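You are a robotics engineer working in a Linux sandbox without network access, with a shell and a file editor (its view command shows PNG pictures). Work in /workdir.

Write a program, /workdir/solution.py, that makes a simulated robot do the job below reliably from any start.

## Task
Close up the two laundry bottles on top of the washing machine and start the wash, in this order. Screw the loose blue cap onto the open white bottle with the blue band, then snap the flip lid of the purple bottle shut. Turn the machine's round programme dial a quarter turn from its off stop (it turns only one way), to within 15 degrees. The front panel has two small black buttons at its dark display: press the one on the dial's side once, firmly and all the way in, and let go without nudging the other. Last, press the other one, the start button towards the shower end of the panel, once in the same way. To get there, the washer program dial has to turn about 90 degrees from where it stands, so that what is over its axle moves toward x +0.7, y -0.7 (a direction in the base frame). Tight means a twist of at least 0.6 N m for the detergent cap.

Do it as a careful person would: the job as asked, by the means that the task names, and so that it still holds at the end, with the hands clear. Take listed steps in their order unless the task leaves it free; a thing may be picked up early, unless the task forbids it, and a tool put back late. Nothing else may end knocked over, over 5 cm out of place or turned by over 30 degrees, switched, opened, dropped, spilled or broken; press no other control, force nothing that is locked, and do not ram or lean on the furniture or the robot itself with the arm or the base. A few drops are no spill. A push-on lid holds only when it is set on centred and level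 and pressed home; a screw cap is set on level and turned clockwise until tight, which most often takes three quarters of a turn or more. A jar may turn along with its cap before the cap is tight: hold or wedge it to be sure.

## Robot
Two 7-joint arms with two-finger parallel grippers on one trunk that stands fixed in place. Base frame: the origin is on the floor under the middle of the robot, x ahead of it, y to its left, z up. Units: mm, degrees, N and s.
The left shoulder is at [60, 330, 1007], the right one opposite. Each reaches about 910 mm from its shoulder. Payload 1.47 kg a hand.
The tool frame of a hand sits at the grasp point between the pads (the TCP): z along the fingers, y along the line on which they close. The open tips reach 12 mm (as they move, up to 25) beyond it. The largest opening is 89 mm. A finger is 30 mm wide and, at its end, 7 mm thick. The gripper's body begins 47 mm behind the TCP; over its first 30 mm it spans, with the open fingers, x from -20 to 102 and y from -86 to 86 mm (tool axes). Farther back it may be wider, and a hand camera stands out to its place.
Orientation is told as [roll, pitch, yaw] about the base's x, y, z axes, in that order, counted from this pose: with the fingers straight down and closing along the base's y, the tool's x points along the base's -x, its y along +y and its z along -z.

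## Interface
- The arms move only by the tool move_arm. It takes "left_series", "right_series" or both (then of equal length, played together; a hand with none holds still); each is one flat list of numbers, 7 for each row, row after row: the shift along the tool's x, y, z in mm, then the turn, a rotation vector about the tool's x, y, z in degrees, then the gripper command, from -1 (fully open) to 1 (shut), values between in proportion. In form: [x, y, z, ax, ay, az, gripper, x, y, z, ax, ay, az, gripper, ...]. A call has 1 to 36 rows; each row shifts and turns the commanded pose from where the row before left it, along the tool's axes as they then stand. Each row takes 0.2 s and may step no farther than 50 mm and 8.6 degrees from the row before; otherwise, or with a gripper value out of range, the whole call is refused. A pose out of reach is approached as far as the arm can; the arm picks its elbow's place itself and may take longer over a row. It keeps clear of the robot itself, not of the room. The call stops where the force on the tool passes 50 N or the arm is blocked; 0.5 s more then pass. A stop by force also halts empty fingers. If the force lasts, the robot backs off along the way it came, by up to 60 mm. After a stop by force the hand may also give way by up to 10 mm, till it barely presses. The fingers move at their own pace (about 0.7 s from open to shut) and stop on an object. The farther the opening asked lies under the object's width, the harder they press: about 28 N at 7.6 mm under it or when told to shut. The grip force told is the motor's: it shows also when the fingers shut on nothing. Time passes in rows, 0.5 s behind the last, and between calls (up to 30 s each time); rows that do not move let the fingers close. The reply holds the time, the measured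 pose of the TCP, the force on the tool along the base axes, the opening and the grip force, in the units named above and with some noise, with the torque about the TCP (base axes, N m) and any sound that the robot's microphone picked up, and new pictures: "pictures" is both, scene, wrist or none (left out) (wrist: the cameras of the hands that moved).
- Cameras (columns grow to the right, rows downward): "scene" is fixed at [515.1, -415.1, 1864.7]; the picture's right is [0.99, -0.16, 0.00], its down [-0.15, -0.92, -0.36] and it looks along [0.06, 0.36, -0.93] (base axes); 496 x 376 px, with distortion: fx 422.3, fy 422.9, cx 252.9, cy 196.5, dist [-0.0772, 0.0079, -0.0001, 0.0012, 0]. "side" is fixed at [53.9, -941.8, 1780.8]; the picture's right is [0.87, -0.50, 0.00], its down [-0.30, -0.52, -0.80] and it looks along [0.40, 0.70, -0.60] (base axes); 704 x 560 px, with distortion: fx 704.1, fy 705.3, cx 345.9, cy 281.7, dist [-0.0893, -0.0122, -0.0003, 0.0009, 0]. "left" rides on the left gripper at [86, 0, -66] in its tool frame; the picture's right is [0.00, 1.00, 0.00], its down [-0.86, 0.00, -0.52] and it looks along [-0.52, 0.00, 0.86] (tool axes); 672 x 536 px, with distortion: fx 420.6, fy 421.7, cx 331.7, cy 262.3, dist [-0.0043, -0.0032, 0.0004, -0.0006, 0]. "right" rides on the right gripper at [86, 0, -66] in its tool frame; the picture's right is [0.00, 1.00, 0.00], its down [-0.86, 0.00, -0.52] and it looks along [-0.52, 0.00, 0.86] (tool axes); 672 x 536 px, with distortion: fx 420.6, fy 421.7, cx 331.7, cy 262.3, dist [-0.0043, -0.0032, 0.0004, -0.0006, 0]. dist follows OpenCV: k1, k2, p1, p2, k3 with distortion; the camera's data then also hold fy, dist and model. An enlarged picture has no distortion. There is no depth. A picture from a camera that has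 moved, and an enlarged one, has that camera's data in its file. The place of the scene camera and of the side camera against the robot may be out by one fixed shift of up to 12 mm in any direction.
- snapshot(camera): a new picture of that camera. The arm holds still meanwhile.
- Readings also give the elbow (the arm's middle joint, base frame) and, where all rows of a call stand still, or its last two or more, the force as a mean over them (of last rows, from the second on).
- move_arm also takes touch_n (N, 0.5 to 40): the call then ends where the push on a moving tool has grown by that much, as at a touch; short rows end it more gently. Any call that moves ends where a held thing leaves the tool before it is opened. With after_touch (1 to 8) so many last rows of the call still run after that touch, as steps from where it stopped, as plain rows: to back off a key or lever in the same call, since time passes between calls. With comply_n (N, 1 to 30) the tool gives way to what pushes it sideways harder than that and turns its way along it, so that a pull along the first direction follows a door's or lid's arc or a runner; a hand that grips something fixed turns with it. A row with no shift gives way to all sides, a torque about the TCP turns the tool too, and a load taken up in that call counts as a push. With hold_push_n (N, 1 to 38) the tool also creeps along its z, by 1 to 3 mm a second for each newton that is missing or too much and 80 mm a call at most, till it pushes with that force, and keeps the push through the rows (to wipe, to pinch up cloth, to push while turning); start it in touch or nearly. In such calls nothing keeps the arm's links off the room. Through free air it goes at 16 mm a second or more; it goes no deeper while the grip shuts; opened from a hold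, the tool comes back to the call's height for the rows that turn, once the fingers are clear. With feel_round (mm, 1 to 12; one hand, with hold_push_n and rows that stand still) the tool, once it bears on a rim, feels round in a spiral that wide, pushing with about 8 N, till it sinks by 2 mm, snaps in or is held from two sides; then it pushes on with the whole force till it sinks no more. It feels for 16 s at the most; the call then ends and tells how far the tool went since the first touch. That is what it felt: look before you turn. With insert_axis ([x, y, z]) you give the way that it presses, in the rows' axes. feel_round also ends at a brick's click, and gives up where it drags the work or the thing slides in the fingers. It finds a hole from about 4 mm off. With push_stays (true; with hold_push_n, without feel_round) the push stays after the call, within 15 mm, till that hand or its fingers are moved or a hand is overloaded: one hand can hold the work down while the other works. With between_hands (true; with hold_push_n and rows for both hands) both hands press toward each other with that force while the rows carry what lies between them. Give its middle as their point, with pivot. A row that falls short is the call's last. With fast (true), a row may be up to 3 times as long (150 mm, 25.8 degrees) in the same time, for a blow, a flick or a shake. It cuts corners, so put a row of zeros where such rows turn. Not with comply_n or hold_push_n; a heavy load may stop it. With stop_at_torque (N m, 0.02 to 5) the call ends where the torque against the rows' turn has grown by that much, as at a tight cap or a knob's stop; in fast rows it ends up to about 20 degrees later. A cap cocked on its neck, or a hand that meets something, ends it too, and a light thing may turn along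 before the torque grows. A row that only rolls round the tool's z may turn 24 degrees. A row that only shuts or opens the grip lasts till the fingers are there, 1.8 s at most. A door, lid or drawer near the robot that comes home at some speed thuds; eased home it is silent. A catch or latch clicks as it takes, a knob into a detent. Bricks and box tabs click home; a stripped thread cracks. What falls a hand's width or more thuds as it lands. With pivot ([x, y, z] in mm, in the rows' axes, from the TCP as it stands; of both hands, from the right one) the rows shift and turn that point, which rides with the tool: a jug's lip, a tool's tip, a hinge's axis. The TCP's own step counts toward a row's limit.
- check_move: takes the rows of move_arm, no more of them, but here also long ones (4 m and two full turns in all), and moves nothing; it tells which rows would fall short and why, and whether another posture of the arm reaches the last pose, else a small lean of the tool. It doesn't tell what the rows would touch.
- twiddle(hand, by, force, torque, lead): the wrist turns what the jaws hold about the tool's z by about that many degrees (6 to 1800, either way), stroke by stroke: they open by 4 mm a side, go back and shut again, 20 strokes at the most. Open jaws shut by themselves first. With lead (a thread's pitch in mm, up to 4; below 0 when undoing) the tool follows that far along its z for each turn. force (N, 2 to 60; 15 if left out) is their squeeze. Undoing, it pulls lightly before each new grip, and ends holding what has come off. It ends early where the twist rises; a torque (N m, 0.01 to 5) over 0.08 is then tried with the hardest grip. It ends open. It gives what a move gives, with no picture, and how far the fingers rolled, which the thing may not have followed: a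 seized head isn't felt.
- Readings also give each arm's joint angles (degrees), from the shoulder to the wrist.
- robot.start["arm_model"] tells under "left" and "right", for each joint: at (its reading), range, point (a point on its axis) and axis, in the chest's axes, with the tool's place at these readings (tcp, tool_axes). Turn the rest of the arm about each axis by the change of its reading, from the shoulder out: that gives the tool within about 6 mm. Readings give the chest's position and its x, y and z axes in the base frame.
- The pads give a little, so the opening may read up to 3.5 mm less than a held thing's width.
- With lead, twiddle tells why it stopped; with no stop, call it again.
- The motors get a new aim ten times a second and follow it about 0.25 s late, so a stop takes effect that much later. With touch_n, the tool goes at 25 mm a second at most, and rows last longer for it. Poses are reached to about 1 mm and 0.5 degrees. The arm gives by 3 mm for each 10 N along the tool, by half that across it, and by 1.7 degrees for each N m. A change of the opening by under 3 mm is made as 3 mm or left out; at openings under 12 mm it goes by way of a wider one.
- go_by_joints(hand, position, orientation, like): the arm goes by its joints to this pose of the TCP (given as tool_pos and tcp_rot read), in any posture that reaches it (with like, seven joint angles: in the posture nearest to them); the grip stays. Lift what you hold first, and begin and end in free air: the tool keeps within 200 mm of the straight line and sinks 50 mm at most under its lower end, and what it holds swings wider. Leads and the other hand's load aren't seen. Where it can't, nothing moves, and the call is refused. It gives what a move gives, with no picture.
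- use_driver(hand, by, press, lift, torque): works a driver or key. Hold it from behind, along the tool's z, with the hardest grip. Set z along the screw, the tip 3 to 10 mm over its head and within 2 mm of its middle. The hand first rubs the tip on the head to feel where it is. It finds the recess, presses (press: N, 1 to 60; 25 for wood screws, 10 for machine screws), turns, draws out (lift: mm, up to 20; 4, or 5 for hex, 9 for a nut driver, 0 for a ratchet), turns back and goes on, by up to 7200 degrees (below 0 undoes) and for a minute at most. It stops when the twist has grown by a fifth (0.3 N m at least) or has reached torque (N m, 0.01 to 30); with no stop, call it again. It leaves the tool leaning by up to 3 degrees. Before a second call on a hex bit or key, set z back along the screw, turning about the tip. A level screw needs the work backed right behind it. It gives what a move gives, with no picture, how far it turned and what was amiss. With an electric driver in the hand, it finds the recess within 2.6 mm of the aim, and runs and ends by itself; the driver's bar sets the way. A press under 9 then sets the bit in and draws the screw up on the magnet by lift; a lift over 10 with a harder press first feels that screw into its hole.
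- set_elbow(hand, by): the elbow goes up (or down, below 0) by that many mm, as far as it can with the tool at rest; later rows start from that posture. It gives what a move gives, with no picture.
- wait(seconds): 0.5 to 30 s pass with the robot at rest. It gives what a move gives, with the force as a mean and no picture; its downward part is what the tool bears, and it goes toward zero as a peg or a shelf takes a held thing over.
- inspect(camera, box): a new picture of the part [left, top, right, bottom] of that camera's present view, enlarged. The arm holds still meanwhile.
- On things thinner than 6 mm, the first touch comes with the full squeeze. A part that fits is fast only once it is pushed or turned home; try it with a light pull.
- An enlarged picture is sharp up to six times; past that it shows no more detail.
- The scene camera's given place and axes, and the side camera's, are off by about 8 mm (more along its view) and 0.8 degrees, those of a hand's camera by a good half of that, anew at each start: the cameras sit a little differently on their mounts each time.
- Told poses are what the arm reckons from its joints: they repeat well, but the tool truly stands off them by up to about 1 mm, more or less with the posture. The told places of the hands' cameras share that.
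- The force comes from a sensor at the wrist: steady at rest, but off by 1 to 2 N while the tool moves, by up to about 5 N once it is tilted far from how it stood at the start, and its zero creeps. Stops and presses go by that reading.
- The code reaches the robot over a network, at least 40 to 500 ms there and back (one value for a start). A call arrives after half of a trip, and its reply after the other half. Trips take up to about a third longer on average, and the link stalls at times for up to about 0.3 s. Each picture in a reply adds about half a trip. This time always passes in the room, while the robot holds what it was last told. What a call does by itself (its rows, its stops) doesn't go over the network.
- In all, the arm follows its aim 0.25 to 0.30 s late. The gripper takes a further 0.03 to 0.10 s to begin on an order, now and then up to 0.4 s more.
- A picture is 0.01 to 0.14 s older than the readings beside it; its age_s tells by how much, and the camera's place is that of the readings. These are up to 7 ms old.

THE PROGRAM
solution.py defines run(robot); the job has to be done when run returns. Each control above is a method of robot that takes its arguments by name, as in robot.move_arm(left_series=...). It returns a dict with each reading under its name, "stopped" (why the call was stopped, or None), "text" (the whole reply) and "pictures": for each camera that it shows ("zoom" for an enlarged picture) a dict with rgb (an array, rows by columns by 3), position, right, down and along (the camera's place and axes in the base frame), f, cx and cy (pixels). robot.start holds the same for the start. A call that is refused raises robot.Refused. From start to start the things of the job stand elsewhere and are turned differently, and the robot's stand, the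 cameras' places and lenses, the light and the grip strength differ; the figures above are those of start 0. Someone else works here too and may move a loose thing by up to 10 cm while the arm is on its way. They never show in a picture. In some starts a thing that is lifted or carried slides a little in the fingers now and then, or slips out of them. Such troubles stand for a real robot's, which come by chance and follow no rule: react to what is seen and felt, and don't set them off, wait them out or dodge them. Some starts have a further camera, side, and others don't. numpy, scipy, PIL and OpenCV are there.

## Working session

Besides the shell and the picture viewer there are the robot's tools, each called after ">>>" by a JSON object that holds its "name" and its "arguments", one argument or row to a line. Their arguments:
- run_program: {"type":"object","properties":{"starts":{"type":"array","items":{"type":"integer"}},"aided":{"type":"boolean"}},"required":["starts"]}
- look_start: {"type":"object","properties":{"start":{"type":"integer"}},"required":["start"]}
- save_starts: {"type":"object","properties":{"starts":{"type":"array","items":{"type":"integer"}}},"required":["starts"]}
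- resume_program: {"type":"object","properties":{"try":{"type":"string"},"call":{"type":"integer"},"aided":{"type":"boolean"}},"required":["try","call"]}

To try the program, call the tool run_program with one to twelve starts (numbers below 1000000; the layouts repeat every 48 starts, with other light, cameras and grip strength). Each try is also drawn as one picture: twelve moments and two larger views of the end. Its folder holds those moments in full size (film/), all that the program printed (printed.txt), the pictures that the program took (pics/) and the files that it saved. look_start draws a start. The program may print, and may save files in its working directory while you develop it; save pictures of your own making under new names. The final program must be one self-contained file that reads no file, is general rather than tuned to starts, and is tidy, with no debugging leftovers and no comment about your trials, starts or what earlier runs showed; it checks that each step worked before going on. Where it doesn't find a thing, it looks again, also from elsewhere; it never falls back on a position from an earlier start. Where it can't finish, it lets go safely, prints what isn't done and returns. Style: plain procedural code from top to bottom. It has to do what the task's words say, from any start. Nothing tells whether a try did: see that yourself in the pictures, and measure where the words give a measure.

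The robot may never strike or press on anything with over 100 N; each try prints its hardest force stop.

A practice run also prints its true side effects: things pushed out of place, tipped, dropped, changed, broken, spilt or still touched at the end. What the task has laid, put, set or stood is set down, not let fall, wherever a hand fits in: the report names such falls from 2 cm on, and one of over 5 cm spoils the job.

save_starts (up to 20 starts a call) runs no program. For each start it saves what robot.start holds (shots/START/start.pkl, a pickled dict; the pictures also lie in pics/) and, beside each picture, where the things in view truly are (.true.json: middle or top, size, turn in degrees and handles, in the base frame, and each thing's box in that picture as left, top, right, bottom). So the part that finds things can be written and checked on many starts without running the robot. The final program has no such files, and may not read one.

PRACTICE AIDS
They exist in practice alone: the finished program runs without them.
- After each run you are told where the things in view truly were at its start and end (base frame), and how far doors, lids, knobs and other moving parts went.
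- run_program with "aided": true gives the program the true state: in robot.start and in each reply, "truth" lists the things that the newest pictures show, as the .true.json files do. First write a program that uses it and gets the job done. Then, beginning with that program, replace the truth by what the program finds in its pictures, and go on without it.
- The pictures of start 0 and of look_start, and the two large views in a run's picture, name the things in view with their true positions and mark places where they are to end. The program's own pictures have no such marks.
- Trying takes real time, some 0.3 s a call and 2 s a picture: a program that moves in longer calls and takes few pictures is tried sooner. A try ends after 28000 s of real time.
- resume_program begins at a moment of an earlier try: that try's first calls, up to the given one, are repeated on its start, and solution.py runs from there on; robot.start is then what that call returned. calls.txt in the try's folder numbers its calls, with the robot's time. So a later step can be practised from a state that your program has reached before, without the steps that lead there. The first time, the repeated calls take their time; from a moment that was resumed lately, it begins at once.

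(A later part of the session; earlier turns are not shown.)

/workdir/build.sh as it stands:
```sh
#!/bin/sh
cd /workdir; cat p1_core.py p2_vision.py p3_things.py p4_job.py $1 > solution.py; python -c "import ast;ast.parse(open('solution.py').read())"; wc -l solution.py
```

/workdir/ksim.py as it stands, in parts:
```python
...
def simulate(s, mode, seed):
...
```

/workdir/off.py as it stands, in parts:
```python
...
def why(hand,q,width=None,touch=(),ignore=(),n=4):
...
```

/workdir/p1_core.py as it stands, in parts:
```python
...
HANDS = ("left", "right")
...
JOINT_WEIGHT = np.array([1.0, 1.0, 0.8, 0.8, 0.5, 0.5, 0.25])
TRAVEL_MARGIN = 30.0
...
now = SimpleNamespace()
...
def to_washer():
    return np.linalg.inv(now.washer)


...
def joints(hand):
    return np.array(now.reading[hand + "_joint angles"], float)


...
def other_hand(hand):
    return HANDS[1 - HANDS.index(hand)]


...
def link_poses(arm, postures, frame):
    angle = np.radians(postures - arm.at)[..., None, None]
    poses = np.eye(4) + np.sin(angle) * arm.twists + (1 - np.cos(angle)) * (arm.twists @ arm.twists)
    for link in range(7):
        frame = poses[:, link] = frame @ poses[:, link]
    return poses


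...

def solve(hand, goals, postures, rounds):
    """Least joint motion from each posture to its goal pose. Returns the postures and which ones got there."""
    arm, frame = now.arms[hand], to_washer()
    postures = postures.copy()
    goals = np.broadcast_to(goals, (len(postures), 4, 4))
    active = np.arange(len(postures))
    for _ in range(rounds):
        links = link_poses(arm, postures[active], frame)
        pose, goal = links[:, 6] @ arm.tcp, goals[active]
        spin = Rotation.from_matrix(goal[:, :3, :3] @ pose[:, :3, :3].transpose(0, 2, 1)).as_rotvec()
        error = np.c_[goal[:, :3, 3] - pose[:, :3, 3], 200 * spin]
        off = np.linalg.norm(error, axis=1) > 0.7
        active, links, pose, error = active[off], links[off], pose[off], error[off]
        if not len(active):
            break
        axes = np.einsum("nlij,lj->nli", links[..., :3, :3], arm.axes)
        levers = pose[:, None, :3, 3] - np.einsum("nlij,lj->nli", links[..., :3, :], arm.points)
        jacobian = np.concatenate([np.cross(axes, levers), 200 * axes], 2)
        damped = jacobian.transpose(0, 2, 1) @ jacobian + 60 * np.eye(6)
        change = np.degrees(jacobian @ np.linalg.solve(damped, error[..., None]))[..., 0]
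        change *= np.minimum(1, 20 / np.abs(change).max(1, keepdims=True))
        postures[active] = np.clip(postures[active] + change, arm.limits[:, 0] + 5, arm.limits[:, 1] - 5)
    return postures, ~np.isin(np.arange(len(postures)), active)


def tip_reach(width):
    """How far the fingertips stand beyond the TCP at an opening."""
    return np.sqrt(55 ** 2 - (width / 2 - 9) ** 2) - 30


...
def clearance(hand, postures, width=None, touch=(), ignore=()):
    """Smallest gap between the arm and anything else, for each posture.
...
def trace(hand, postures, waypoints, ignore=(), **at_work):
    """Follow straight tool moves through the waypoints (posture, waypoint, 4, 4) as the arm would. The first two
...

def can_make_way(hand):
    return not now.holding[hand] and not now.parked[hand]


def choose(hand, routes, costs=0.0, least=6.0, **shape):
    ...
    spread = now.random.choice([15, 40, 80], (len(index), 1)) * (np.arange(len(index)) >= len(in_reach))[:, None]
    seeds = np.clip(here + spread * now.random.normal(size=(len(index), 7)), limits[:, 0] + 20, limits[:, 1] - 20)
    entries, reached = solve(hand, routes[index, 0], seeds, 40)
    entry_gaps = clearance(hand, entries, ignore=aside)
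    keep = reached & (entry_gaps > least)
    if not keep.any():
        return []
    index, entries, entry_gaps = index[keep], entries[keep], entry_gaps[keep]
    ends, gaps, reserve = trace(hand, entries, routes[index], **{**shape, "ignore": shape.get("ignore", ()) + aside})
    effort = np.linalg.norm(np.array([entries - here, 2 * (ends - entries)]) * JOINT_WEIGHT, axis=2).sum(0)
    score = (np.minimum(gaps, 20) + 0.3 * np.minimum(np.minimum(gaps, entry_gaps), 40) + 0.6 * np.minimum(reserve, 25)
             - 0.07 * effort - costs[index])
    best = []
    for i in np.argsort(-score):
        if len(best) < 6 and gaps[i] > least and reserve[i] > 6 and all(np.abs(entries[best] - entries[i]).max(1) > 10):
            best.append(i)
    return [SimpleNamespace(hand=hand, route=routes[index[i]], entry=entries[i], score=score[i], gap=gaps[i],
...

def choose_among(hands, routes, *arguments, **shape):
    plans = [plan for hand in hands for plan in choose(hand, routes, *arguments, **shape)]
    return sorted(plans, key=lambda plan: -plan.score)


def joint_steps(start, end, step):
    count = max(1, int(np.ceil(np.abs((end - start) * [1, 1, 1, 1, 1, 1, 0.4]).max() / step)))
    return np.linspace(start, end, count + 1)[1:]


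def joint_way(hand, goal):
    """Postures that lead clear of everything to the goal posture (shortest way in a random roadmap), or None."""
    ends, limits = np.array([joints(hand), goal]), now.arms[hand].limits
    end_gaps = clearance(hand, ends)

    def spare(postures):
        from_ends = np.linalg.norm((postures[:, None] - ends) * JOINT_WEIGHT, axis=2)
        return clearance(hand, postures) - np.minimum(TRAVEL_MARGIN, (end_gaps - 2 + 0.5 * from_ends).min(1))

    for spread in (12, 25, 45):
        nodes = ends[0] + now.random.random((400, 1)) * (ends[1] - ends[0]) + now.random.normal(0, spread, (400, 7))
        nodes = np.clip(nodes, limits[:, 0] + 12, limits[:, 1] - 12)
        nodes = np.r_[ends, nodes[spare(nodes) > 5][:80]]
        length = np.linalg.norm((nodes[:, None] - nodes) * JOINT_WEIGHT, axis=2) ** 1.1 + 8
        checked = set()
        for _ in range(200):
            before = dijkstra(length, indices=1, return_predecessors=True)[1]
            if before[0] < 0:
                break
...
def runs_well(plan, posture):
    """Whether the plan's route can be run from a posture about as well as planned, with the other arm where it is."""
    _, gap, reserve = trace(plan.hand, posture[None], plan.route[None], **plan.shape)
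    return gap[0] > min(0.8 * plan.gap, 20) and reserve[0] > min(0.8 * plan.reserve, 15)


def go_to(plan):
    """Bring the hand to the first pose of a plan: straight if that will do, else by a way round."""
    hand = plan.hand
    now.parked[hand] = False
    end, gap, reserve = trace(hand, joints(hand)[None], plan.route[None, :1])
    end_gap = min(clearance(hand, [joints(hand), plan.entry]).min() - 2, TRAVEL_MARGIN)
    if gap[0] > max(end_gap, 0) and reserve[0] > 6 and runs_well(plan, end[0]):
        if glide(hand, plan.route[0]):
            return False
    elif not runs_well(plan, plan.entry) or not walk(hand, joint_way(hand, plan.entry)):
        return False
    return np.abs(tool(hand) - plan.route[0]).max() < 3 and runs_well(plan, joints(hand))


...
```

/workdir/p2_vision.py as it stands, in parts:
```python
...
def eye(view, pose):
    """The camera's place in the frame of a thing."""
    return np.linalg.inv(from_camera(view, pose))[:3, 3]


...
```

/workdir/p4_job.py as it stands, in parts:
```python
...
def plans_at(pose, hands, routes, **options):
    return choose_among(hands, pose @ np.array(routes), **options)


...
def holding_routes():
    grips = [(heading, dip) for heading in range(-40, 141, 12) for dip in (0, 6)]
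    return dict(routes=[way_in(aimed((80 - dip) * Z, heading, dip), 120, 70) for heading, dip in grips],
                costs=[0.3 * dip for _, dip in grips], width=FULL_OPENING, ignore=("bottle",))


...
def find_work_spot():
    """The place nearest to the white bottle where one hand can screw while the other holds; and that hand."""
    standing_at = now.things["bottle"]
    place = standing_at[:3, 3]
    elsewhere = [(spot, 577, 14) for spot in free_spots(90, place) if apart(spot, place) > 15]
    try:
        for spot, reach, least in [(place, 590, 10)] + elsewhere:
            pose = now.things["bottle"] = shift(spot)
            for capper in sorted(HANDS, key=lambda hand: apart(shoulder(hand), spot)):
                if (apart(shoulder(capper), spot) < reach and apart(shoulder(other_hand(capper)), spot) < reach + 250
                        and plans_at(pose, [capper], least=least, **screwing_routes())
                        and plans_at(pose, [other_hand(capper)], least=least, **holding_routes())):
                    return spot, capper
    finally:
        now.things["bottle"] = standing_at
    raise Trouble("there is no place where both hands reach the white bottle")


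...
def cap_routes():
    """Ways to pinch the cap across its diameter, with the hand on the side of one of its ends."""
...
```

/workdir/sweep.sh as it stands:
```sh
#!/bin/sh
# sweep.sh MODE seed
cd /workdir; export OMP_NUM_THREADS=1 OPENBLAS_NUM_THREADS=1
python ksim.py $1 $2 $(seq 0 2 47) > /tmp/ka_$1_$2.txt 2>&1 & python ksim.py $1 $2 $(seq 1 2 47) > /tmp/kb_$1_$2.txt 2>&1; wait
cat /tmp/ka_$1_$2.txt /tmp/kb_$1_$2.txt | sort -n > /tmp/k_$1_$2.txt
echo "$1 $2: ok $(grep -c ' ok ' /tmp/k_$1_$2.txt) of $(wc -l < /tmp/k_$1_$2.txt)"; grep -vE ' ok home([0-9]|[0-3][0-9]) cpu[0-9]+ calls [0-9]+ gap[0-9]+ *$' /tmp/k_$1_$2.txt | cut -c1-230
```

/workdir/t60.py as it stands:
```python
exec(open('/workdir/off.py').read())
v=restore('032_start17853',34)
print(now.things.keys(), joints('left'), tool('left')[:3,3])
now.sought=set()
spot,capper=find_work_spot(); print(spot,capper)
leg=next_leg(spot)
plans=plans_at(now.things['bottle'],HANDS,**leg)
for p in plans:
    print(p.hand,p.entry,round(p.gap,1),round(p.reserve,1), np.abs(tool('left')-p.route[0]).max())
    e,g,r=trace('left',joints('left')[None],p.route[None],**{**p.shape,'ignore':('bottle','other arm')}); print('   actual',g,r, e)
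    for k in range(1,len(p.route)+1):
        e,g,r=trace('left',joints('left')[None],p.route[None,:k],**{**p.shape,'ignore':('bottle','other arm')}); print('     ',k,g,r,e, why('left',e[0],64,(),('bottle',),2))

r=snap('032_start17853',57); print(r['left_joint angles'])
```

```bash
cd /workdir && export OMP_NUM_THREADS=1 OPENBLAS_NUM_THREADS=1 && python - <<'EOF'
s=open('p1_core.py').read()
old=s[s.index('def solve(hand'):s.index('def tip_reach')]
new='''def jacobians(arm, links):
    """How the tool shifts and turns with each joint (posture, joint, 6); a radian of turn counts as 200 mm."""
    axes = np.einsum("nlij,lj->nli", links[..., :3, :3], arm.axes)
    levers = (links[:, 6:] @ arm.tcp)[..., :3, 3] - np.einsum("nlij,lj->nli", links[..., :3, :], arm.points)
    return np.concatenate([np.cross(axes, levers), 200 * axes], 2)


def solve(hand, goals, postures, rounds):
    """Least joint motion from each posture to its goal pose. Returns the postures and which ones got there."""
    arm, frame = now.arms[hand], to_washer()
    postures = postures.copy()
    goals = np.broadcast_to(goals, (len(postures), 4, 4))
    active = np.arange(len(postures))
    for _ in range(rounds):
        links = link_poses(arm, postures[active], frame)
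        pose, goal = links[:, 6] @ arm.tcp, goals[active]
        spin = Rotation.from_matrix(goal[:, :3, :3] @ pose[:, :3, :3].transpose(0, 2, 1)).as_rotvec()
        error = np.c_[goal[:, :3, 3] - pose[:, :3, 3], 200 * spin]
        off = np.linalg.norm(error, axis=1) > 0.7
        active, error = active[off], error[off]
        if not len(active):
            break
        jacobian = jacobians(arm, links[off])
        damped = jacobian.transpose(0, 2, 1) @ jacobian + 60 * np.eye(6)
        change = np.degrees(jacobian @ np.linalg.solve(damped, error[..., None]))[..., 0]
        change *= np.minimum(1, 20 / np.abs(change).max(1, keepdims=True))
        postures[active] = np.clip(postures[active] + change, arm.limits[:, 0] + 5, arm.limits[:, 1] - 5)
    return postures, ~np.isin(np.arange(len(postures)), active)


'''
s=s.replace(old,new)
s=s.replace('''def can_make_way(hand):''','''def is_steady(hand, postures, routes, **shape):
    """Whether each route can also be run when the arm sets out with its elbow a little off to either side."""
    arm = now.arms[hand]
    swivel = np.linalg.svd(jacobians(arm, link_poses(arm, postures, np.eye(4))))[0][..., 6]
    return np.all([trace(hand, postures + by * swivel, routes, **shape)[1] > 0 for by in (-5, 5)], 0)


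def can_make_way(hand):''')
old=s[s.index('    ends, gaps, reserve = trace(hand, entries'):s.index('def choose_among')]
new='''    alone = {**shape, "ignore": shape.get("ignore", ()) + aside}
    ends, gaps, reserve = trace(hand, entries, routes[index], **alone)
    effort = np.linalg.norm(np.array([entries - here, 2 * (ends - entries)]) * JOINT_WEIGHT, axis=2).sum(0)
    score = (np.minimum(gaps, 20) + 0.3 * np.minimum(np.minimum(gaps, entry_gaps), 40) + 0.6 * np.minimum(reserve, 25)
             - 0.07 * effort - costs[index])
    best = []
    for i in np.argsort(-score):
        if len(best) < 20 and gaps[i] > least and reserve[i] > 6 and all(abs(entries[best] - entries[i]).max(1) > 10):
            best.append(i)
    if not best:
        return []
    best = np.compress(is_steady(hand, entries[best], routes[index[best]], **alone), best)
    return [SimpleNamespace(hand=hand, route=routes[index[i]], entry=entries[i], score=score[i], gap=gaps[i],
                            reserve=reserve[i], shape=shape) for i in best[:6]]


'''
s=s.replace(old,new)
s=s.replace('''    if gap[0] > max(end_gap, 0) and reserve[0] > 6 and runs_well(plan, end[0]):
''','''    if (gap[0] > max(end_gap, 0) and reserve[0] > 6 and runs_well(plan, end[0])
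            and is_steady(hand, end, plan.route[None], **plan.shape)[0]):
''')
open('p1_core.py','w').write(s)
EOF
awk 'length>120' p1_core.py; python t60.py | grep -v '^   '; (for k in 1 2 3 4 5 6; do timeout 80 python ksim.py j $k 45 || echo timeout $k; done > /tmp/a &  for k in 7 8 9 10 11 12; do timeout 80 python ksim.py j $k 45 || echo timeout $k; done; wait; cat /tmp/a) | cut -c1-200
```

```text
dict_keys(['bottle', 'cap', 'purple']) [-15.2 -22.  -18.3 144.6 -52.2  -4.5  42.2] [ -27.2  236.3 1098.8]
[-160.   70.  850.] left
left [ 41.7 -25.3 -43.  131.4  95.1 -30.3 -99. ] 12.0 20.5 0.35508967126850166
left [  10.9  -17.2  -20.2  127.2  117.2  -18.4 -115.8] 11.7 19.8 0.35508967126850166
left [-109.1  -33.8   53.6  131.5  -87.2  -43.4   95.7] 11.5 20.0 0.35508967126850166
left [  -9.9  -14.3   -8.5  120.5  155.4  -14.9 -154.9] 12.2 18.5 0.35508967126850166
left [-120.1  -43.8   57.9  131.2  -82.   -54.5   97.4] 11.8 16.2 0.35508967126850166
left [  62.6   40.9 -122.8  131.2  -83.4  -51.4   96.9] 11.8 15.4 0.35508967126850166
[-100.5, -28.3, 48.8, 131.8, -89.9, -36.8, 94.8]
45 ok home2 cpu18 calls 183 gap7  
45 ok home14 cpu22 calls 191 gap9  
45 ok home15 cpu24 calls 210 gap4  
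45 ok home15 cpu22 calls 186 gap9  
45 ok home15 cpu27 calls 212 gap9  {'the arms find no clea': 1} X:carry_bottle/0
45 ok home15 cpu21 calls 190 gap7  
45 ok home1 cpu19 calls 193 gap8  
45 ok home2 cpu19 calls 200 gap9  
45 ok home2 cpu19 calls 218 gap9  
45 ok home27 cpu22 calls 192 gap9  
45 ok home16 cpu23 calls 224 gap9  
45 ok home2 cpu30 calls 186 gap9  {'the arms find no clea': 2} X:carry_bottle/0
```

```bash
cd /workdir && ls /tmp/k_* ; ./sweep.sh j 6; ./sweep.sh j 7; ./sweep.sh js 8; ./sweep.sh jbc 9; ./sweep.sh jp 10
```

```text
/tmp/k_j_0.txt
/tmp/k_j_4.txt
/tmp/k_j_5.txt
/tmp/k_jb_2.txt
/tmp/k_jc_3.txt
/tmp/k_js_1.txt
j 6: ok 48 of 48
45 ok home2 cpu31 calls 186 gap9  {'the arms find no clea': 2} X:carry_bottle/0
Still running in the background as job /tmp/bash_jobs.1000/bccd65033538 (pid 3654).
```

```bash
cat /tmp/bash_jobs.1000/bccd65033538/stdout | tail -n +7; echo; for f in /tmp/k_js_1.txt /tmp/k_jb_2.txt /tmp/k_jc_3.txt; do echo $f $(grep -c ' ok ' $f); done
```

```text
j 6: ok 48 of 48
45 ok home2 cpu31 calls 186 gap9  {'the arms find no clea': 2} X:carry_bottle/0
j 7: ok 48 of 48
js 8: ok 45 of 48
2 Not done: screw the cap on; shut t home0 cpu12 calls 28 gap21  {'the arms find no clea': 8} drop[ 29. 187.] X:pick_cap/0
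19 Not done: screw the cap on; shut t home167 cpu17 calls 51 gap21  {'the arms find no clea': 8} drop[-75. 109.]side X:pick_cap/0
20 ok home2 cpu17 calls 184 gap2 {('set_cap_on', 'release', 'pick_cap')}  drop[-100.  147.]side
42 Not done: screw the cap on; shut t home0 cpu10 calls 28 gap21  {'the arms find no clea': 8} drop[-110.  176.]flip X:pick_cap/0
jbc 9: ok 47 of 48
3 ok home0 cpu19 calls 176 gap8  {'the arms find no clea': 2} moved cap[-129.  137.] X:pick_cap/0 moved bottle[-196.  267.]
6 ok home0 cpu15 calls 158 gap7  {'the arms find no clea': 1} moved cap[-76.  41.] moved bottle[-183.  263.] X:bring_cap_over_neck/0
7 ok home1 cpu13 calls 140 gap9 {('turn_dial',)} 
9 ok home0 cpu13 calls 149 gap7  {'the arms find no clea': 1} moved cap[-98.  89.] moved bottle[-160.  269.] X:bring_cap_over_neck/0
20 ok home0 cpu20 calls 160 gap8  {'the arms find no clea': 1} moved cap[-74. 130.] moved bottle[-155.  248.] X:bring_cap_over_neck/0
23 ok home0 cpu19 calls 172 gap8  {'the arms find no clea': 1} moved cap[-83. 124.] moved bottle[-176.  266.] X:bring_cap_over_neck/0
26 ok home0 cpu23 calls 183 gap8  {'the arms find no clea': 1} moved cap[-47.  42.] moved bottle[-194.  268.] X:bring_cap_over_neck/0
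44 ok home0 cpu21 calls 164 gap9  {'the arms find no clea': 1} moved cap[-59.  37.] moved bottle[-109.  135.] X:bring_cap_over_neck/0
45 Not done: screw the cap on; shut t home0 cpu18 calls 77 gap11  {"the white bottle can'": 9} moved cap[-90. 173.] moved bottle[ 25. 254.]
jp 10: ok 44 of 48
2 Not done: shut the flip lid; put t home0 cpu8 calls 77 gap13  {'the arms find no clea': 9} moved purple[ 50. 253.] X:shut_lid/0
7 Not done: shut the flip lid; put t home208 cpu13 calls 100 gap10  {'the arms find no clea': 9} moved purple[162. 151.] X:shut_lid/0
8 ok home13 cpu16 calls 196 gap-5 ['pick_cap'] [(-4.7, 'purple', 29, 6)]   moved purple[ 50. 138.]
18 ok home1 cpu18 calls 175 gap-21 ['pick_cap'] [(-21.1, 'purple', 29, 6)]   moved purple[ 36. 149.]
20 Not done: shut the flip lid; put t home106 cpu13 calls 98 gap13  {'the arms find no clea': 9} moved purple[ 52. 225.] X:shut_lid/0
23 ok home1 cpu15 calls 125 gap-2 ['pick_cap'] [(-2.2, 'purple', 17, 6)]   moved purple[ 60. 101.]
36 ok home2 cpu14 calls 121 gap-3 ['screw_cap'] [(-3.1, 'purple', 20, 6)]   moved purple[ 50. 160.]
37 ok home2 cpu15 calls 138 gap-10 ['pick_cap'] [(-10.5, 'purple', 29, 6)]   moved purple[ 37. 164.]
44 Not done: shut the flip lid; put t home50 cpu12 calls 109 gap-36 ['survey'] [(-35.8, 'washer', 27, 6)]  {'the arms find no clea': 9} moved purple[ 75. 239.] X:shut_lid/0

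/tmp/k_js_1.txt 45
/tmp/k_jb_2.txt 48
/tmp/k_jc_3.txt 47
```

```bash
cd /workdir && export OMP_NUM_THREADS=1 OPENBLAS_NUM_THREADS=1 && for s in 2 19 42; do timeout 100 python ksim.py jsv 8 $s 2>&1 | cut -c1-200 | head -1; done; grep -v ' ok ' /tmp/k_js_1.txt /tmp/k_jc_3.txt | cut -c1-220; cat p3_things.py
```

```text
X:pick_cap/0 [] {'bottle': array([-254.8,  197.4]), 'purple': array([ 92.5, 166.5]), 'cap': array([ 30.7, 187.2])} {'left': False, 'right': False} [('left', array([-47.5,  97.2, 937.7]), [(45.2, 'purp
X:pick_cap/0 [] {'bottle': array([-194.5,  138.5]), 'purple': array([ 91.9, 167.1]), 'cap': array([-74. , 105.2])} {'left': False, 'right': True} [('left', array([-108.1, -154.6, 1279.7]), [(58.8, 'ot
X:pick_cap/0 [] {'bottle': array([-169.6,  131. ]), 'purple': array([ 96.3, 162.8]), 'cap': array([-109.5,  178.8])} {'left': False, 'right': False} [('left', array([-47.4,  98.2, 937.7]), [(24.0, 'pu
/tmp/k_js_1.txt:10 Not done: screw the cap on; shut t home186 cpu24 calls 53 gap21  {'the arms find no clea': 8} drop[-63.  83.]side X:pick_cap/0
/tmp/k_js_1.txt:42 Not done: screw the cap on; shut t home0 cpu13 calls 28 gap21  {'the arms find no clea': 8} drop[-89. 106.]side X:pick_cap/0
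/tmp/k_js_1.txt:44 Not done: screw the cap on; shut t home67 cpu20 calls 44 gap22  {'the arms find no clea': 8} drop[-66.  90.]side X:pick_cap/0
/tmp/k_jc_3.txt:19 Not done: screw the cap on; shut t home171 cpu23 calls 36 gap43  {'the arms find no clea': 9} moved cap[-119.   88.] X:pick_cap/0


# ------------------------------------------------------------------ the things on the washer

def drum(radius, low, high):
    return np.r_[ring(low * Z, radius), ring(high * Z, radius)]


def cap_outline(view, pose):
    return [silhouette(view, pose, "blue", drum(CAP_RADIUS, 0.5, CAP_HEIGHT - 0.5))]


def on_side():
    """The cap's own frame over its foot when it lies on its side."""
    return shift(CAP_RADIUS * Z) @ turn(Y, 90) @ shift(-CAP_HEIGHT / 2 * Z)


def lying_cap_outline(view, pose):
    return [silhouette(view, pose, "blue", placed(on_side(), drum(CAP_RADIUS, 0.5, CAP_HEIGHT - 0.5)))]


def is_hollow(view, cap):
    """Whether the cap's end that faces the view is its open one: a bright rim round a dark inside."""
    rings = np.array([ring(CAP_HEIGHT * Z, CAP_RADIUS - inset) for inset in (0.4, 1, 1.6, 4)])
    *rim, inside = -lookup(view, "dark", placed(from_camera(view, cap), rings))
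    return np.nanmedian(inside / np.max(rim, 0)) < 0.65


def mouth_outline(view, pose):
    rim, way = ring(MOUTH_HEIGHT * Z, MOUTH_RADIUS), unit(eye(view, pose) - MOUTH_HEIGHT * Z)
    return [silhouette(view, pose, "dark", rim, count=40)] if way[2] > 0.2 else []


def label_outline(view, pose):
    """The lower edge and the sides of the white bottle's blue band, and the upper edge of its blue stripe."""
    camera = eye(view, pose)
    half = np.arccos(BOTTLE_RADIUS / max(np.hypot(*camera[:2]), 50))
    angles = np.arctan2(camera[1], camera[0]) + half * np.linspace(-1, 1, 20)
    arc = BOTTLE_RADIUS * np.c_[np.cos(angles), np.sin(angles), 0 * angles]
    slant = (np.hypot(*camera[:2]) - BOTTLE_RADIUS) / np.linalg.norm(camera - BAND[0] * Z)
    edges = [edge_along(view, pose, "blue", arc[2:-2] + BAND[0] * Z, Z)] if slant > 0.2 else []
    if unit(camera - STRIPE * Z)[2] < 0.85:
        edges += [edge_along(view, pose, "blue", line(end + BAND[0] * Z, end + BAND[1] * Z, 6), -unit(end))
                  for end in arc[[0, -1]]] + [edge_along(view, pose, "blue", arc[2:-2] + STRIPE * Z, -Z)]
    return edges


def bottle_outline(view, pose):
    if now.cap_height is None:
        return label_outline(view, pose) + mouth_outline(view, pose)
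    return label_outline(view, pose) + [silhouette(view, pose, "blue", drum(CAP_RADIUS, 0.5, CAP_HEIGHT - 0.5)
                                                   + now.cap_height * Z)]


def lid_pose(angle):
    return turn(X, -angle, HINGE)


def purple_solids(angle):
    """Body, collar and lid of the purple bottle, with the lid open by an angle."""
    spokes = ring(np.zeros(3), 1)
    return [np.concatenate([spokes * (wide, deep, 0) + height * Z for height, wide, deep in PURPLE_SECTIONS]),
            drum(COLLAR_RADIUS, *COLLAR), placed(lid_pose(angle), drum(COLLAR_RADIUS, *LID))]


def purple_outline(view, pose, angle=None):
    body, collar, lid = purple_solids(now.lid_angle if angle is None else angle)
    channel, points, normals = silhouette(view, pose, "purple", body, [collar, lid], 50)
    above_label = points[:, 2] > PURPLE_SECTIONS[0][0] + 2
    return [(channel, points[above_label], normals[above_label]),
            silhouette(view, pose, "purple", collar, [body, lid], 50),
            silhouette(view, pose, "purple", lid, [body, collar], 50)]


def open_lid_angle(view):
    """How far the purple bottle's lid stands open."""
    fits = {angle: align(view, now.things["purple"], partial(purple_outline, angle=angle), (1, 1, 1, 0, 0, 1), 3)[1]
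            for angle in range(5, 151, 5)}
    return max(fits, key=fits.get)


def cap_probes(height):
    return [("blue", ring((height + CAP_HEIGHT) * Z, 13, count=10), ring((height + 14) * Z, 36, count=10), 1, None)]


def lying_cap_probes():
    middle, spokes = CAP_HEIGHT / 2 * Z, ring(np.zeros(3), 1, count=8)
    inside = np.concatenate([middle + 15 * spokes + side * 6 * Z for side in (-1, 0, 1)])
    outside = np.concatenate([middle + 18 * spokes - 24 * Z, middle + 32 * spokes, middle + 18 * spokes + 24 * Z])
    return [("blue", placed(on_side(), inside), placed(on_side(), outside), 1, None)]


def bottle_probes():
    spokes = ring(np.zeros(3), 1, count=12)
    band = [("blue", BOTTLE_RADIUS * spokes + 28 * Z, BOTTLE_RADIUS * spokes + height * Z, 1.5, spokes)
            for height in (6, 62)]
    if now.cap_height is not None:
        return band + cap_probes(now.cap_height)
    return band + [("dark", 8 * spokes + MOUTH_HEIGHT * Z, 27 * spokes + MOUTH_HEIGHT * Z, 0.7, Z)]


def purple_probes():
    body, _, lid = purple_solids(now.lid_angle)
    middle = 175 * Z
    return [("purple", middle + 0.7 * (body[48::12] - middle), middle + 1.5 * (body[48::12] - middle), 1, None),
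            ("purple", lid.mean(0) + 0.5 * (lid[::12] - lid.mean(0)), lid.mean(0) + 1.9 * (lid[::12] - lid.mean(0)),
             0.6, None)]


def locate(view, last, outline, probes, turns=(0,)):
    """A model's pose on the washer's top, and how well it fits. It is sought where it last was, then all over."""
    turning = len(turns) > 1
    doubt = (10, 10, 1, 0, 0, 5 * turning)
    if last is not None:
        pose, met = align(view, last, outline, doubt, 10)
        if met > 0.7:
            return pose, met
    places = np.stack(np.meshgrid(np.arange(*TOP_SIDES, 12), np.arange(10, TOP_DEPTH, 12), turns), -1).reshape(-1, 3)
    fits = [align(view, rough, outline, doubt, 10, 0.9)
            for rough in search([view], places, TOP, probes, (12, 12, 30 * turning))]
    fits = [(pose, met) for pose, met in fits if abs(pose[0, 3]) < TOP_SIDES[1] and 0 < pose[1, 3] < TOP_DEPTH + 20]
    return max(fits, key=lambda fit: fit[1], default=(None, 0))


def sight(name, view):
    """The pose of a thing as the view shows it, or None. A cap that has fallen may lie on its side."""
    last = now.things.get(name)
    if name == "panel":
        pose, met = align(view, last, panel_outline, (2, 1, 2, 0.3, 0.2, 0.3), 6)
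        return pose if met > 0.6 else None
    models = {"cap": (cap_outline, cap_probes(0)), "bottle": (bottle_outline, bottle_probes()),
              "purple": (purple_outline, purple_probes(), range(0, 360, 30))}
    pose, met = locate(view, last, *models[name])
    if name == "cap" and now.cap_fell:
        lying_pose, lying_met = locate(view, last, lying_cap_outline, lying_cap_probes(), range(0, 180, 30))
        if max(met, lying_met - 0.12) > 0.6:
            now.cap_lying = lying_met > met + 0.12
            pose, met = (lying_pose, lying_met) if now.cap_lying else (pose, met)
    return raised(pose, TOP - pose[2, 3]) if met > 0.6 else None


def look(hand, name):
    """Look with a hand's camera and note the pose of the named thing, and of any other that has been moved.
    Returns whether the named one was seen."""
    now.view = snapshot(hand)
    seen = {each: sight(each, now.view) for each in {*now.things} - {"panel"} | {name}}
    for each, pose in seen.items():
        if pose is not None and (each == name or apart(pose[:3, 3], now.things[each][:3, 3]) > 15):
            now.things[each] = pose
    return seen[name] is not None


def viewpoint(target, heading, dip, distance):
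    """The tool pose from which a hand's camera has the target just above the fingers."""
    return aimed(target, heading, dip) @ shift((0.45 * (distance + 66) - 86, 0, -distance))


def viewpoints(hands):
    """Take a hand from one place to the next that overlooks the washer, and give the view from each."""
    for headings, dip, distance in (((10, 25), 21, 480), ((55, 70), 25, 430), ((20, 50, 80), 50, 350),
                                    ((-25, -10), 25, 430), ((85, 100), 15, 400)):
        routes = [[viewpoint((20, 120, TOP + 110), heading, dip + more, distance - less)]
                  for heading in headings for more in (0, 8) for less in (0, 60)]
        try:
            yield snapshot(enter(choose_among(hands, routes, least=25)).hand)
        except Trouble:
            continue


def survey(names, hands=HANDS):
    """Find the named things anew. One that is not found stays an obstacle where it was last seen."""
    now.sought = set(names)
    try:
        for view in viewpoints(hands):
            for name in sorted(now.sought):
                pose = sight(name, view)
                if pose is not None:
                    now.things[name] = pose
                    now.sought.remove(name)
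            if not now.sought:
                return
        raise Trouble("not found: " + ", ".join(sorted(now.sought)))
    finally:
        now.sought = set()


def find_everything():
    now.washer = find_washer([view_of(picture, camera) for camera, picture in now.robot.start["pictures"].items()])[0]
    for view in viewpoints(HANDS):
        rough = search([view], now.random.normal(0, (20, 20, 2), (400, 3)), 0, washer_probes(9), (14, 14, 2.5), 1)[0]
        pose, met = align(view, rough, washer_outline, (15, 15, 0, 0, 0, 2), 15, 0.6)
        if met > 0.55:
            now.washer = now.washer @ pose
            seen = {name: sight(name, view) for name in ("bottle", "cap", "purple")}
            now.things = {name: pose for name, pose in seen.items() if pose is not None}
            if len(now.things) < len(seen):
                survey([name for name in seen if name not in now.things])
            return
    raise Trouble("not found: washer")


def find_panel():
    """Look at the panel from close by, and set the washer's frame by it."""
    for target, dips in (((150, 0, 783), (0, 10)), ((110, 0, 783), (20, 30))):
        ways = [(heading, dip, distance) for heading in range(0, 51, 10) for dip in dips for distance in (170, 220)]
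        plan = enter(choose_among(HANDS, [[viewpoint(target, *way)] for way in ways],
                                  [0.3 * heading + 0.05 * distance for heading, _, distance in ways], least=15))
        pose, met = align(snapshot(plan.hand), np.eye(4), panel_outline, (8, 8, 2, 0, 0, 0.7), 16, 0.7)
        if met > 0.7:
            now.washer = now.washer @ pose
            now.things = {name: np.linalg.inv(pose) @ each for name, each in now.things.items()} | {"panel": np.eye(4)}
            return
    raise Trouble("not found: panel")
```

```bash
cd /workdir && export OMP_NUM_THREADS=1 OPENBLAS_NUM_THREADS=1 && mkdir -p bak6 && cp p?_*.py bak6/ && python - <<'EOF'
s=open('p4_job.py').read()
s=s.replace('''    """The place nearest to the white bottle where one hand can screw while the other holds; and that hand."""''','''    """The place nearest to the white bottle where one hand can screw while the other holds, and where it is not
    in the way of fetching the cap; and that hand."""''')
s=s.replace('''                        and plans_at(pose, [other_hand(capper)], least=least, **holding_routes())):
''','''                        and plans_at(pose, [other_hand(capper)], least=least, **holding_routes())
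                        and ("cap" not in now.things or plans_at(now.things["cap"], HANDS, **cap_routes()))):
''')
open('p4_job.py','w').write(s)
EOF
(for s in 2 19 42; do timeout 250 python ksim.py js 8 $s || echo timeout $s; done > /tmp/a & for s in 10 42 44; do timeout 150 python ksim.py js 1 $s || echo timeout $s; done; timeout 100 python ksim.py jc 3 19; wait; cat /tmp/a) 2>&1 | cut -c1-220
```

```text
10 ok home2 cpu17 calls 138 gap4  
42 ok home1 cpu26 calls 205 gap9  {'the arms find no clea': 1} drop[-89. 106.]side X:pick_cap/0
44 ok home0 cpu29 calls 212 gap9  {'the arms find no clea': 1} drop[-66.  90.]side X:pick_cap/0
19 ok home2 cpu18 calls 161 gap9  
2 ok home1 cpu63 calls 227 gap8  {'the arms find no clea': 1, 'there is no place whe': 2} drop[ 29. 187.] X:pick_cap/0
19 ok home1 cpu31 calls 225 gap7  {'the arms find no clea': 2} drop[-75. 109.]side X:pick_cap/0 X:screw_cap/6
42 ok home2 cpu23 calls 236 gap10  {'the arms find no clea': 1} drop[-110.  176.]flip X:pick_cap/0
```

```bash
cd /workdir && export OMP_NUM_THREADS=1 OPENBLAS_NUM_THREADS=1 && cat > t61.py <<'EOF'
import sys
sys.argv=['ksim.py','jp']
src=open('/workdir/ksim.py').read().split("if __name__")[0]
exec(src)
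_jw=joint_way
def joint_way(hand,goal):
    g=clearance(hand,joints(hand))[0]
    w=_jw(hand,goal)
    if g<0 and w is not None:
        qs=np.concatenate([joint_steps(a,b,2.5) for a,b in zip(w,w[1:])])
        print('start gap',why(hand,joints(hand),n=2),'least real gap on way',clearance(hand,qs,ignore=('unknown',)).min().round(1),file=sys.stderr)
    return w
for s in (44,20,2,7): simulate(s,'jp',10)
EOF
python t61.py 2>&1 | cut -c1-200; python - <<'EOF'
s=open('/workdir/p1_core.py').read()
s=s.replace('''    """Postures that lead clear of everything to the goal posture (shortest way in a random roadmap), or None."""
    ends, limits = np.array([joints(hand), goal]), now.arms[hand].limits
    end_gaps = clearance(hand, ends)

    def spare(postures):
        from_ends = np.linalg.norm((postures[:, None] - ends) * JOINT_WEIGHT, axis=2)
        return clearance(hand, postures) - np.minimum(TRAVEL_MARGIN, (end_gaps - 2 + 0.5 * from_ends).min(1))
''','''    """Postures that lead clear of everything to the goal posture (shortest way in a random roadmap), or None.
    An arm that already is in the space that counts as taken leaves it round the things as they were last seen."""
    ends, limits = np.array([joints(hand), goal]), now.arms[hand].limits
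    gaps_at = partial(clearance, hand, ignore=("unknown",) if clearance(hand, ends)[0] < 0 else ())
    end_gaps = gaps_at(ends)

    def spare(postures):
        from_ends = np.linalg.norm((postures[:, None] - ends) * JOINT_WEIGHT, axis=2)
        return gaps_at(postures) - np.minimum(TRAVEL_MARGIN, (end_gaps - 2 + 0.5 * from_ends).min(1))
''')
open('/workdir/p1_core.py','w').write(s)
EOF
echo after; python t61.py 2>&1 | cut -c1-200
```

```text
start gap [(-43.0, 'unknown', 64, 5), (26.8, 'washer', 32, 6)] least real gap on way 35.2
start gap [(-4.3, 'unknown', 12, 6), (55.6, 'shelves', 32, 6)] least real gap on way 60.1
44 Not done: shut the flip lid; put t home50 cpu13 calls 105 gap10  {'the arms find no clea': 9} moved purple[ 75. 239.] X:shut_lid/0
20 Not done: shut the flip lid; put t home106 cpu14 calls 104 gap13  {'the arms find no clea': 9} moved purple[ 52. 225.] X:shut_lid/0
2 Not done: shut the flip lid; put t home0 cpu8 calls 78 gap8  {'the arms find no clea': 9} moved purple[ 50. 253.] X:shut_lid/0
7 Not done: shut the flip lid; put t home208 cpu14 calls 109 gap9  {'the arms find no clea': 9} moved purple[162. 151.] X:shut_lid/0
after
start gap [(-43.0, 'unknown', 64, 5), (26.8, 'washer', 32, 6)] least real gap on way 35.2
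start gap [(-4.3, 'unknown', 12, 6), (55.7, 'shelves', 32, 6)] least real gap on way 64.6
44 Not done: shut the flip lid; put t home50 cpu13 calls 105 gap10  {'the arms find no clea': 9} moved purple[ 75. 239.] X:shut_lid/0
20 Not done: shut the flip lid; put t home106 cpu14 calls 104 gap13  {'the arms find no clea': 9} moved purple[ 52. 225.] X:shut_lid/0
2 Not done: shut the flip lid; put t home0 cpu8 calls 78 gap8  {'the arms find no clea': 9} moved purple[ 50. 253.] X:shut_lid/0
7 Not done: shut the flip lid; put t home208 cpu14 calls 109 gap9  {'the arms find no clea': 9} moved purple[162. 151.] X:shut_lid/0
```

```bash
cd /workdir && export OMP_NUM_THREADS=1 OPENBLAS_NUM_THREADS=1 && mkdir -p bak7 && cp p?_*.py bak7/ && sed -i 's/for s in (44,20,2,7)/for s in (44,)/' t61.py && cp bak6/p1_core.py bak6/p4_job.py . && python t61.py 2>&1 | cut -c1-200; cp bak7/p1_core.py .; echo with fix; python t61.py 2>&1 | cut -c1-200; cp bak7/p4_job.py .; diff -q p1_core.py bak7/p1_core.py; diff -q p4_job.py bak7/p4_job.py
```

```text
start gap [(-43.0, 'unknown', 64, 5), (26.8, 'washer', 32, 6)] least real gap on way -37.0
start gap [(-4.3, 'unknown', 12, 6), (55.6, 'shelves', 32, 6)] least real gap on way 71.7
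44 Not done: shut the flip lid; put t home50 cpu12 calls 109 gap-36 ['survey'] [(-35.8, 'washer', 27, 6)]  {'the arms find no clea': 9} moved purple[ 75. 239.] X:shut_lid/0
with fix
start gap [(-43.0, 'unknown', 64, 5), (26.8, 'washer', 32, 6)] least real gap on way 43.0
start gap [(-4.3, 'unknown', 12, 6), (55.6, 'shelves', 32, 6)] least real gap on way 64.7
44 Not done: shut the flip lid; put t home50 cpu12 calls 106 gap10  {'the arms find no clea': 9} moved purple[ 75. 239.] X:shut_lid/0
```

```bash
cd /workdir && ./build.sh dbg.py && ./sweep.sh j 11 && ./sweep.sh js 12 && ./sweep.sh jbc 13
```

```text
1616 solution.py
j 11: ok 48 of 48
16 ok home0 cpu7 calls 112 gap9 {()} 
45 ok home14 cpu28 calls 237 gap9  {'the arms find no clea': 1} X:carry_bottle/0
Still running in the background as job /tmp/bash_jobs.1000/e1c3c4b05131 (pid 4292).
```

```bash
cat /tmp/bash_jobs.1000/e1c3c4b05131/stdout | tail -n +5; cd /workdir; export OMP_NUM_THREADS=1 OPENBLAS_NUM_THREADS=1; python ksim.py jv 11 16 2>&1 | cut -c1-300 | head -4
```

```text
js 12: ok 48 of 48
14 ok home0 cpu12 calls 172 gap7  {'the arms find no clea': 1} drop[-82.  91.]flip X:screw_cap/6
15 ok home2 cpu19 calls 202 gap8 {('pick_cap', 'set_cap_on', 'release')}  drop[-121.   27.]side
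28 ok home3 cpu20 calls 235 gap9 {('release', 'pick_cap', 'set_cap_on')}  drop[ 17. 163.]side
38 ok home0 cpu12 calls 179 gap10  {'the arms find no clea': 1} drop[-106.   63.]flip X:screw_cap/6
42 ok home1 cpu23 calls 220 gap9  {'the arms find no clea': 1} drop[-128.  173.]side X:pick_cap/0
jbc 13: ok 48 of 48
16 ok home0 cpu16 calls 153 gap8  {'the arms find no clea': 1} moved cap[-92.  29.] moved bottle[-154.  235.] X:bring_cap_over_neck/0
29 ok home0 cpu20 calls 189 gap9  {'the arms find no clea': 1} moved cap[-59.  37.] moved bottle[-134.  224.] X:screw_cap/0
45 ok home28 cpu24 calls 194 gap9  {'the arms find no clea': 1} moved cap[-16. 127.] X:carry_bottle/0
short right ['move_arm', 'call', 'play', 'glide'] 18 [ 170.   -58.6 -124.3   88.5   74.    32.8 -134.7] [-155.5  145.2  936.5] 1.1 (array([ 16.4,   9.5, -19.6,  75.7,  14.3,  85.1, -47.6]), 20, 64, array([ 17.2,   9.7, -20.5,  75.4,  14.5,  85.3, -47.7]))
16 ok home0 cpu7 calls 112 gap9 {()} 
```

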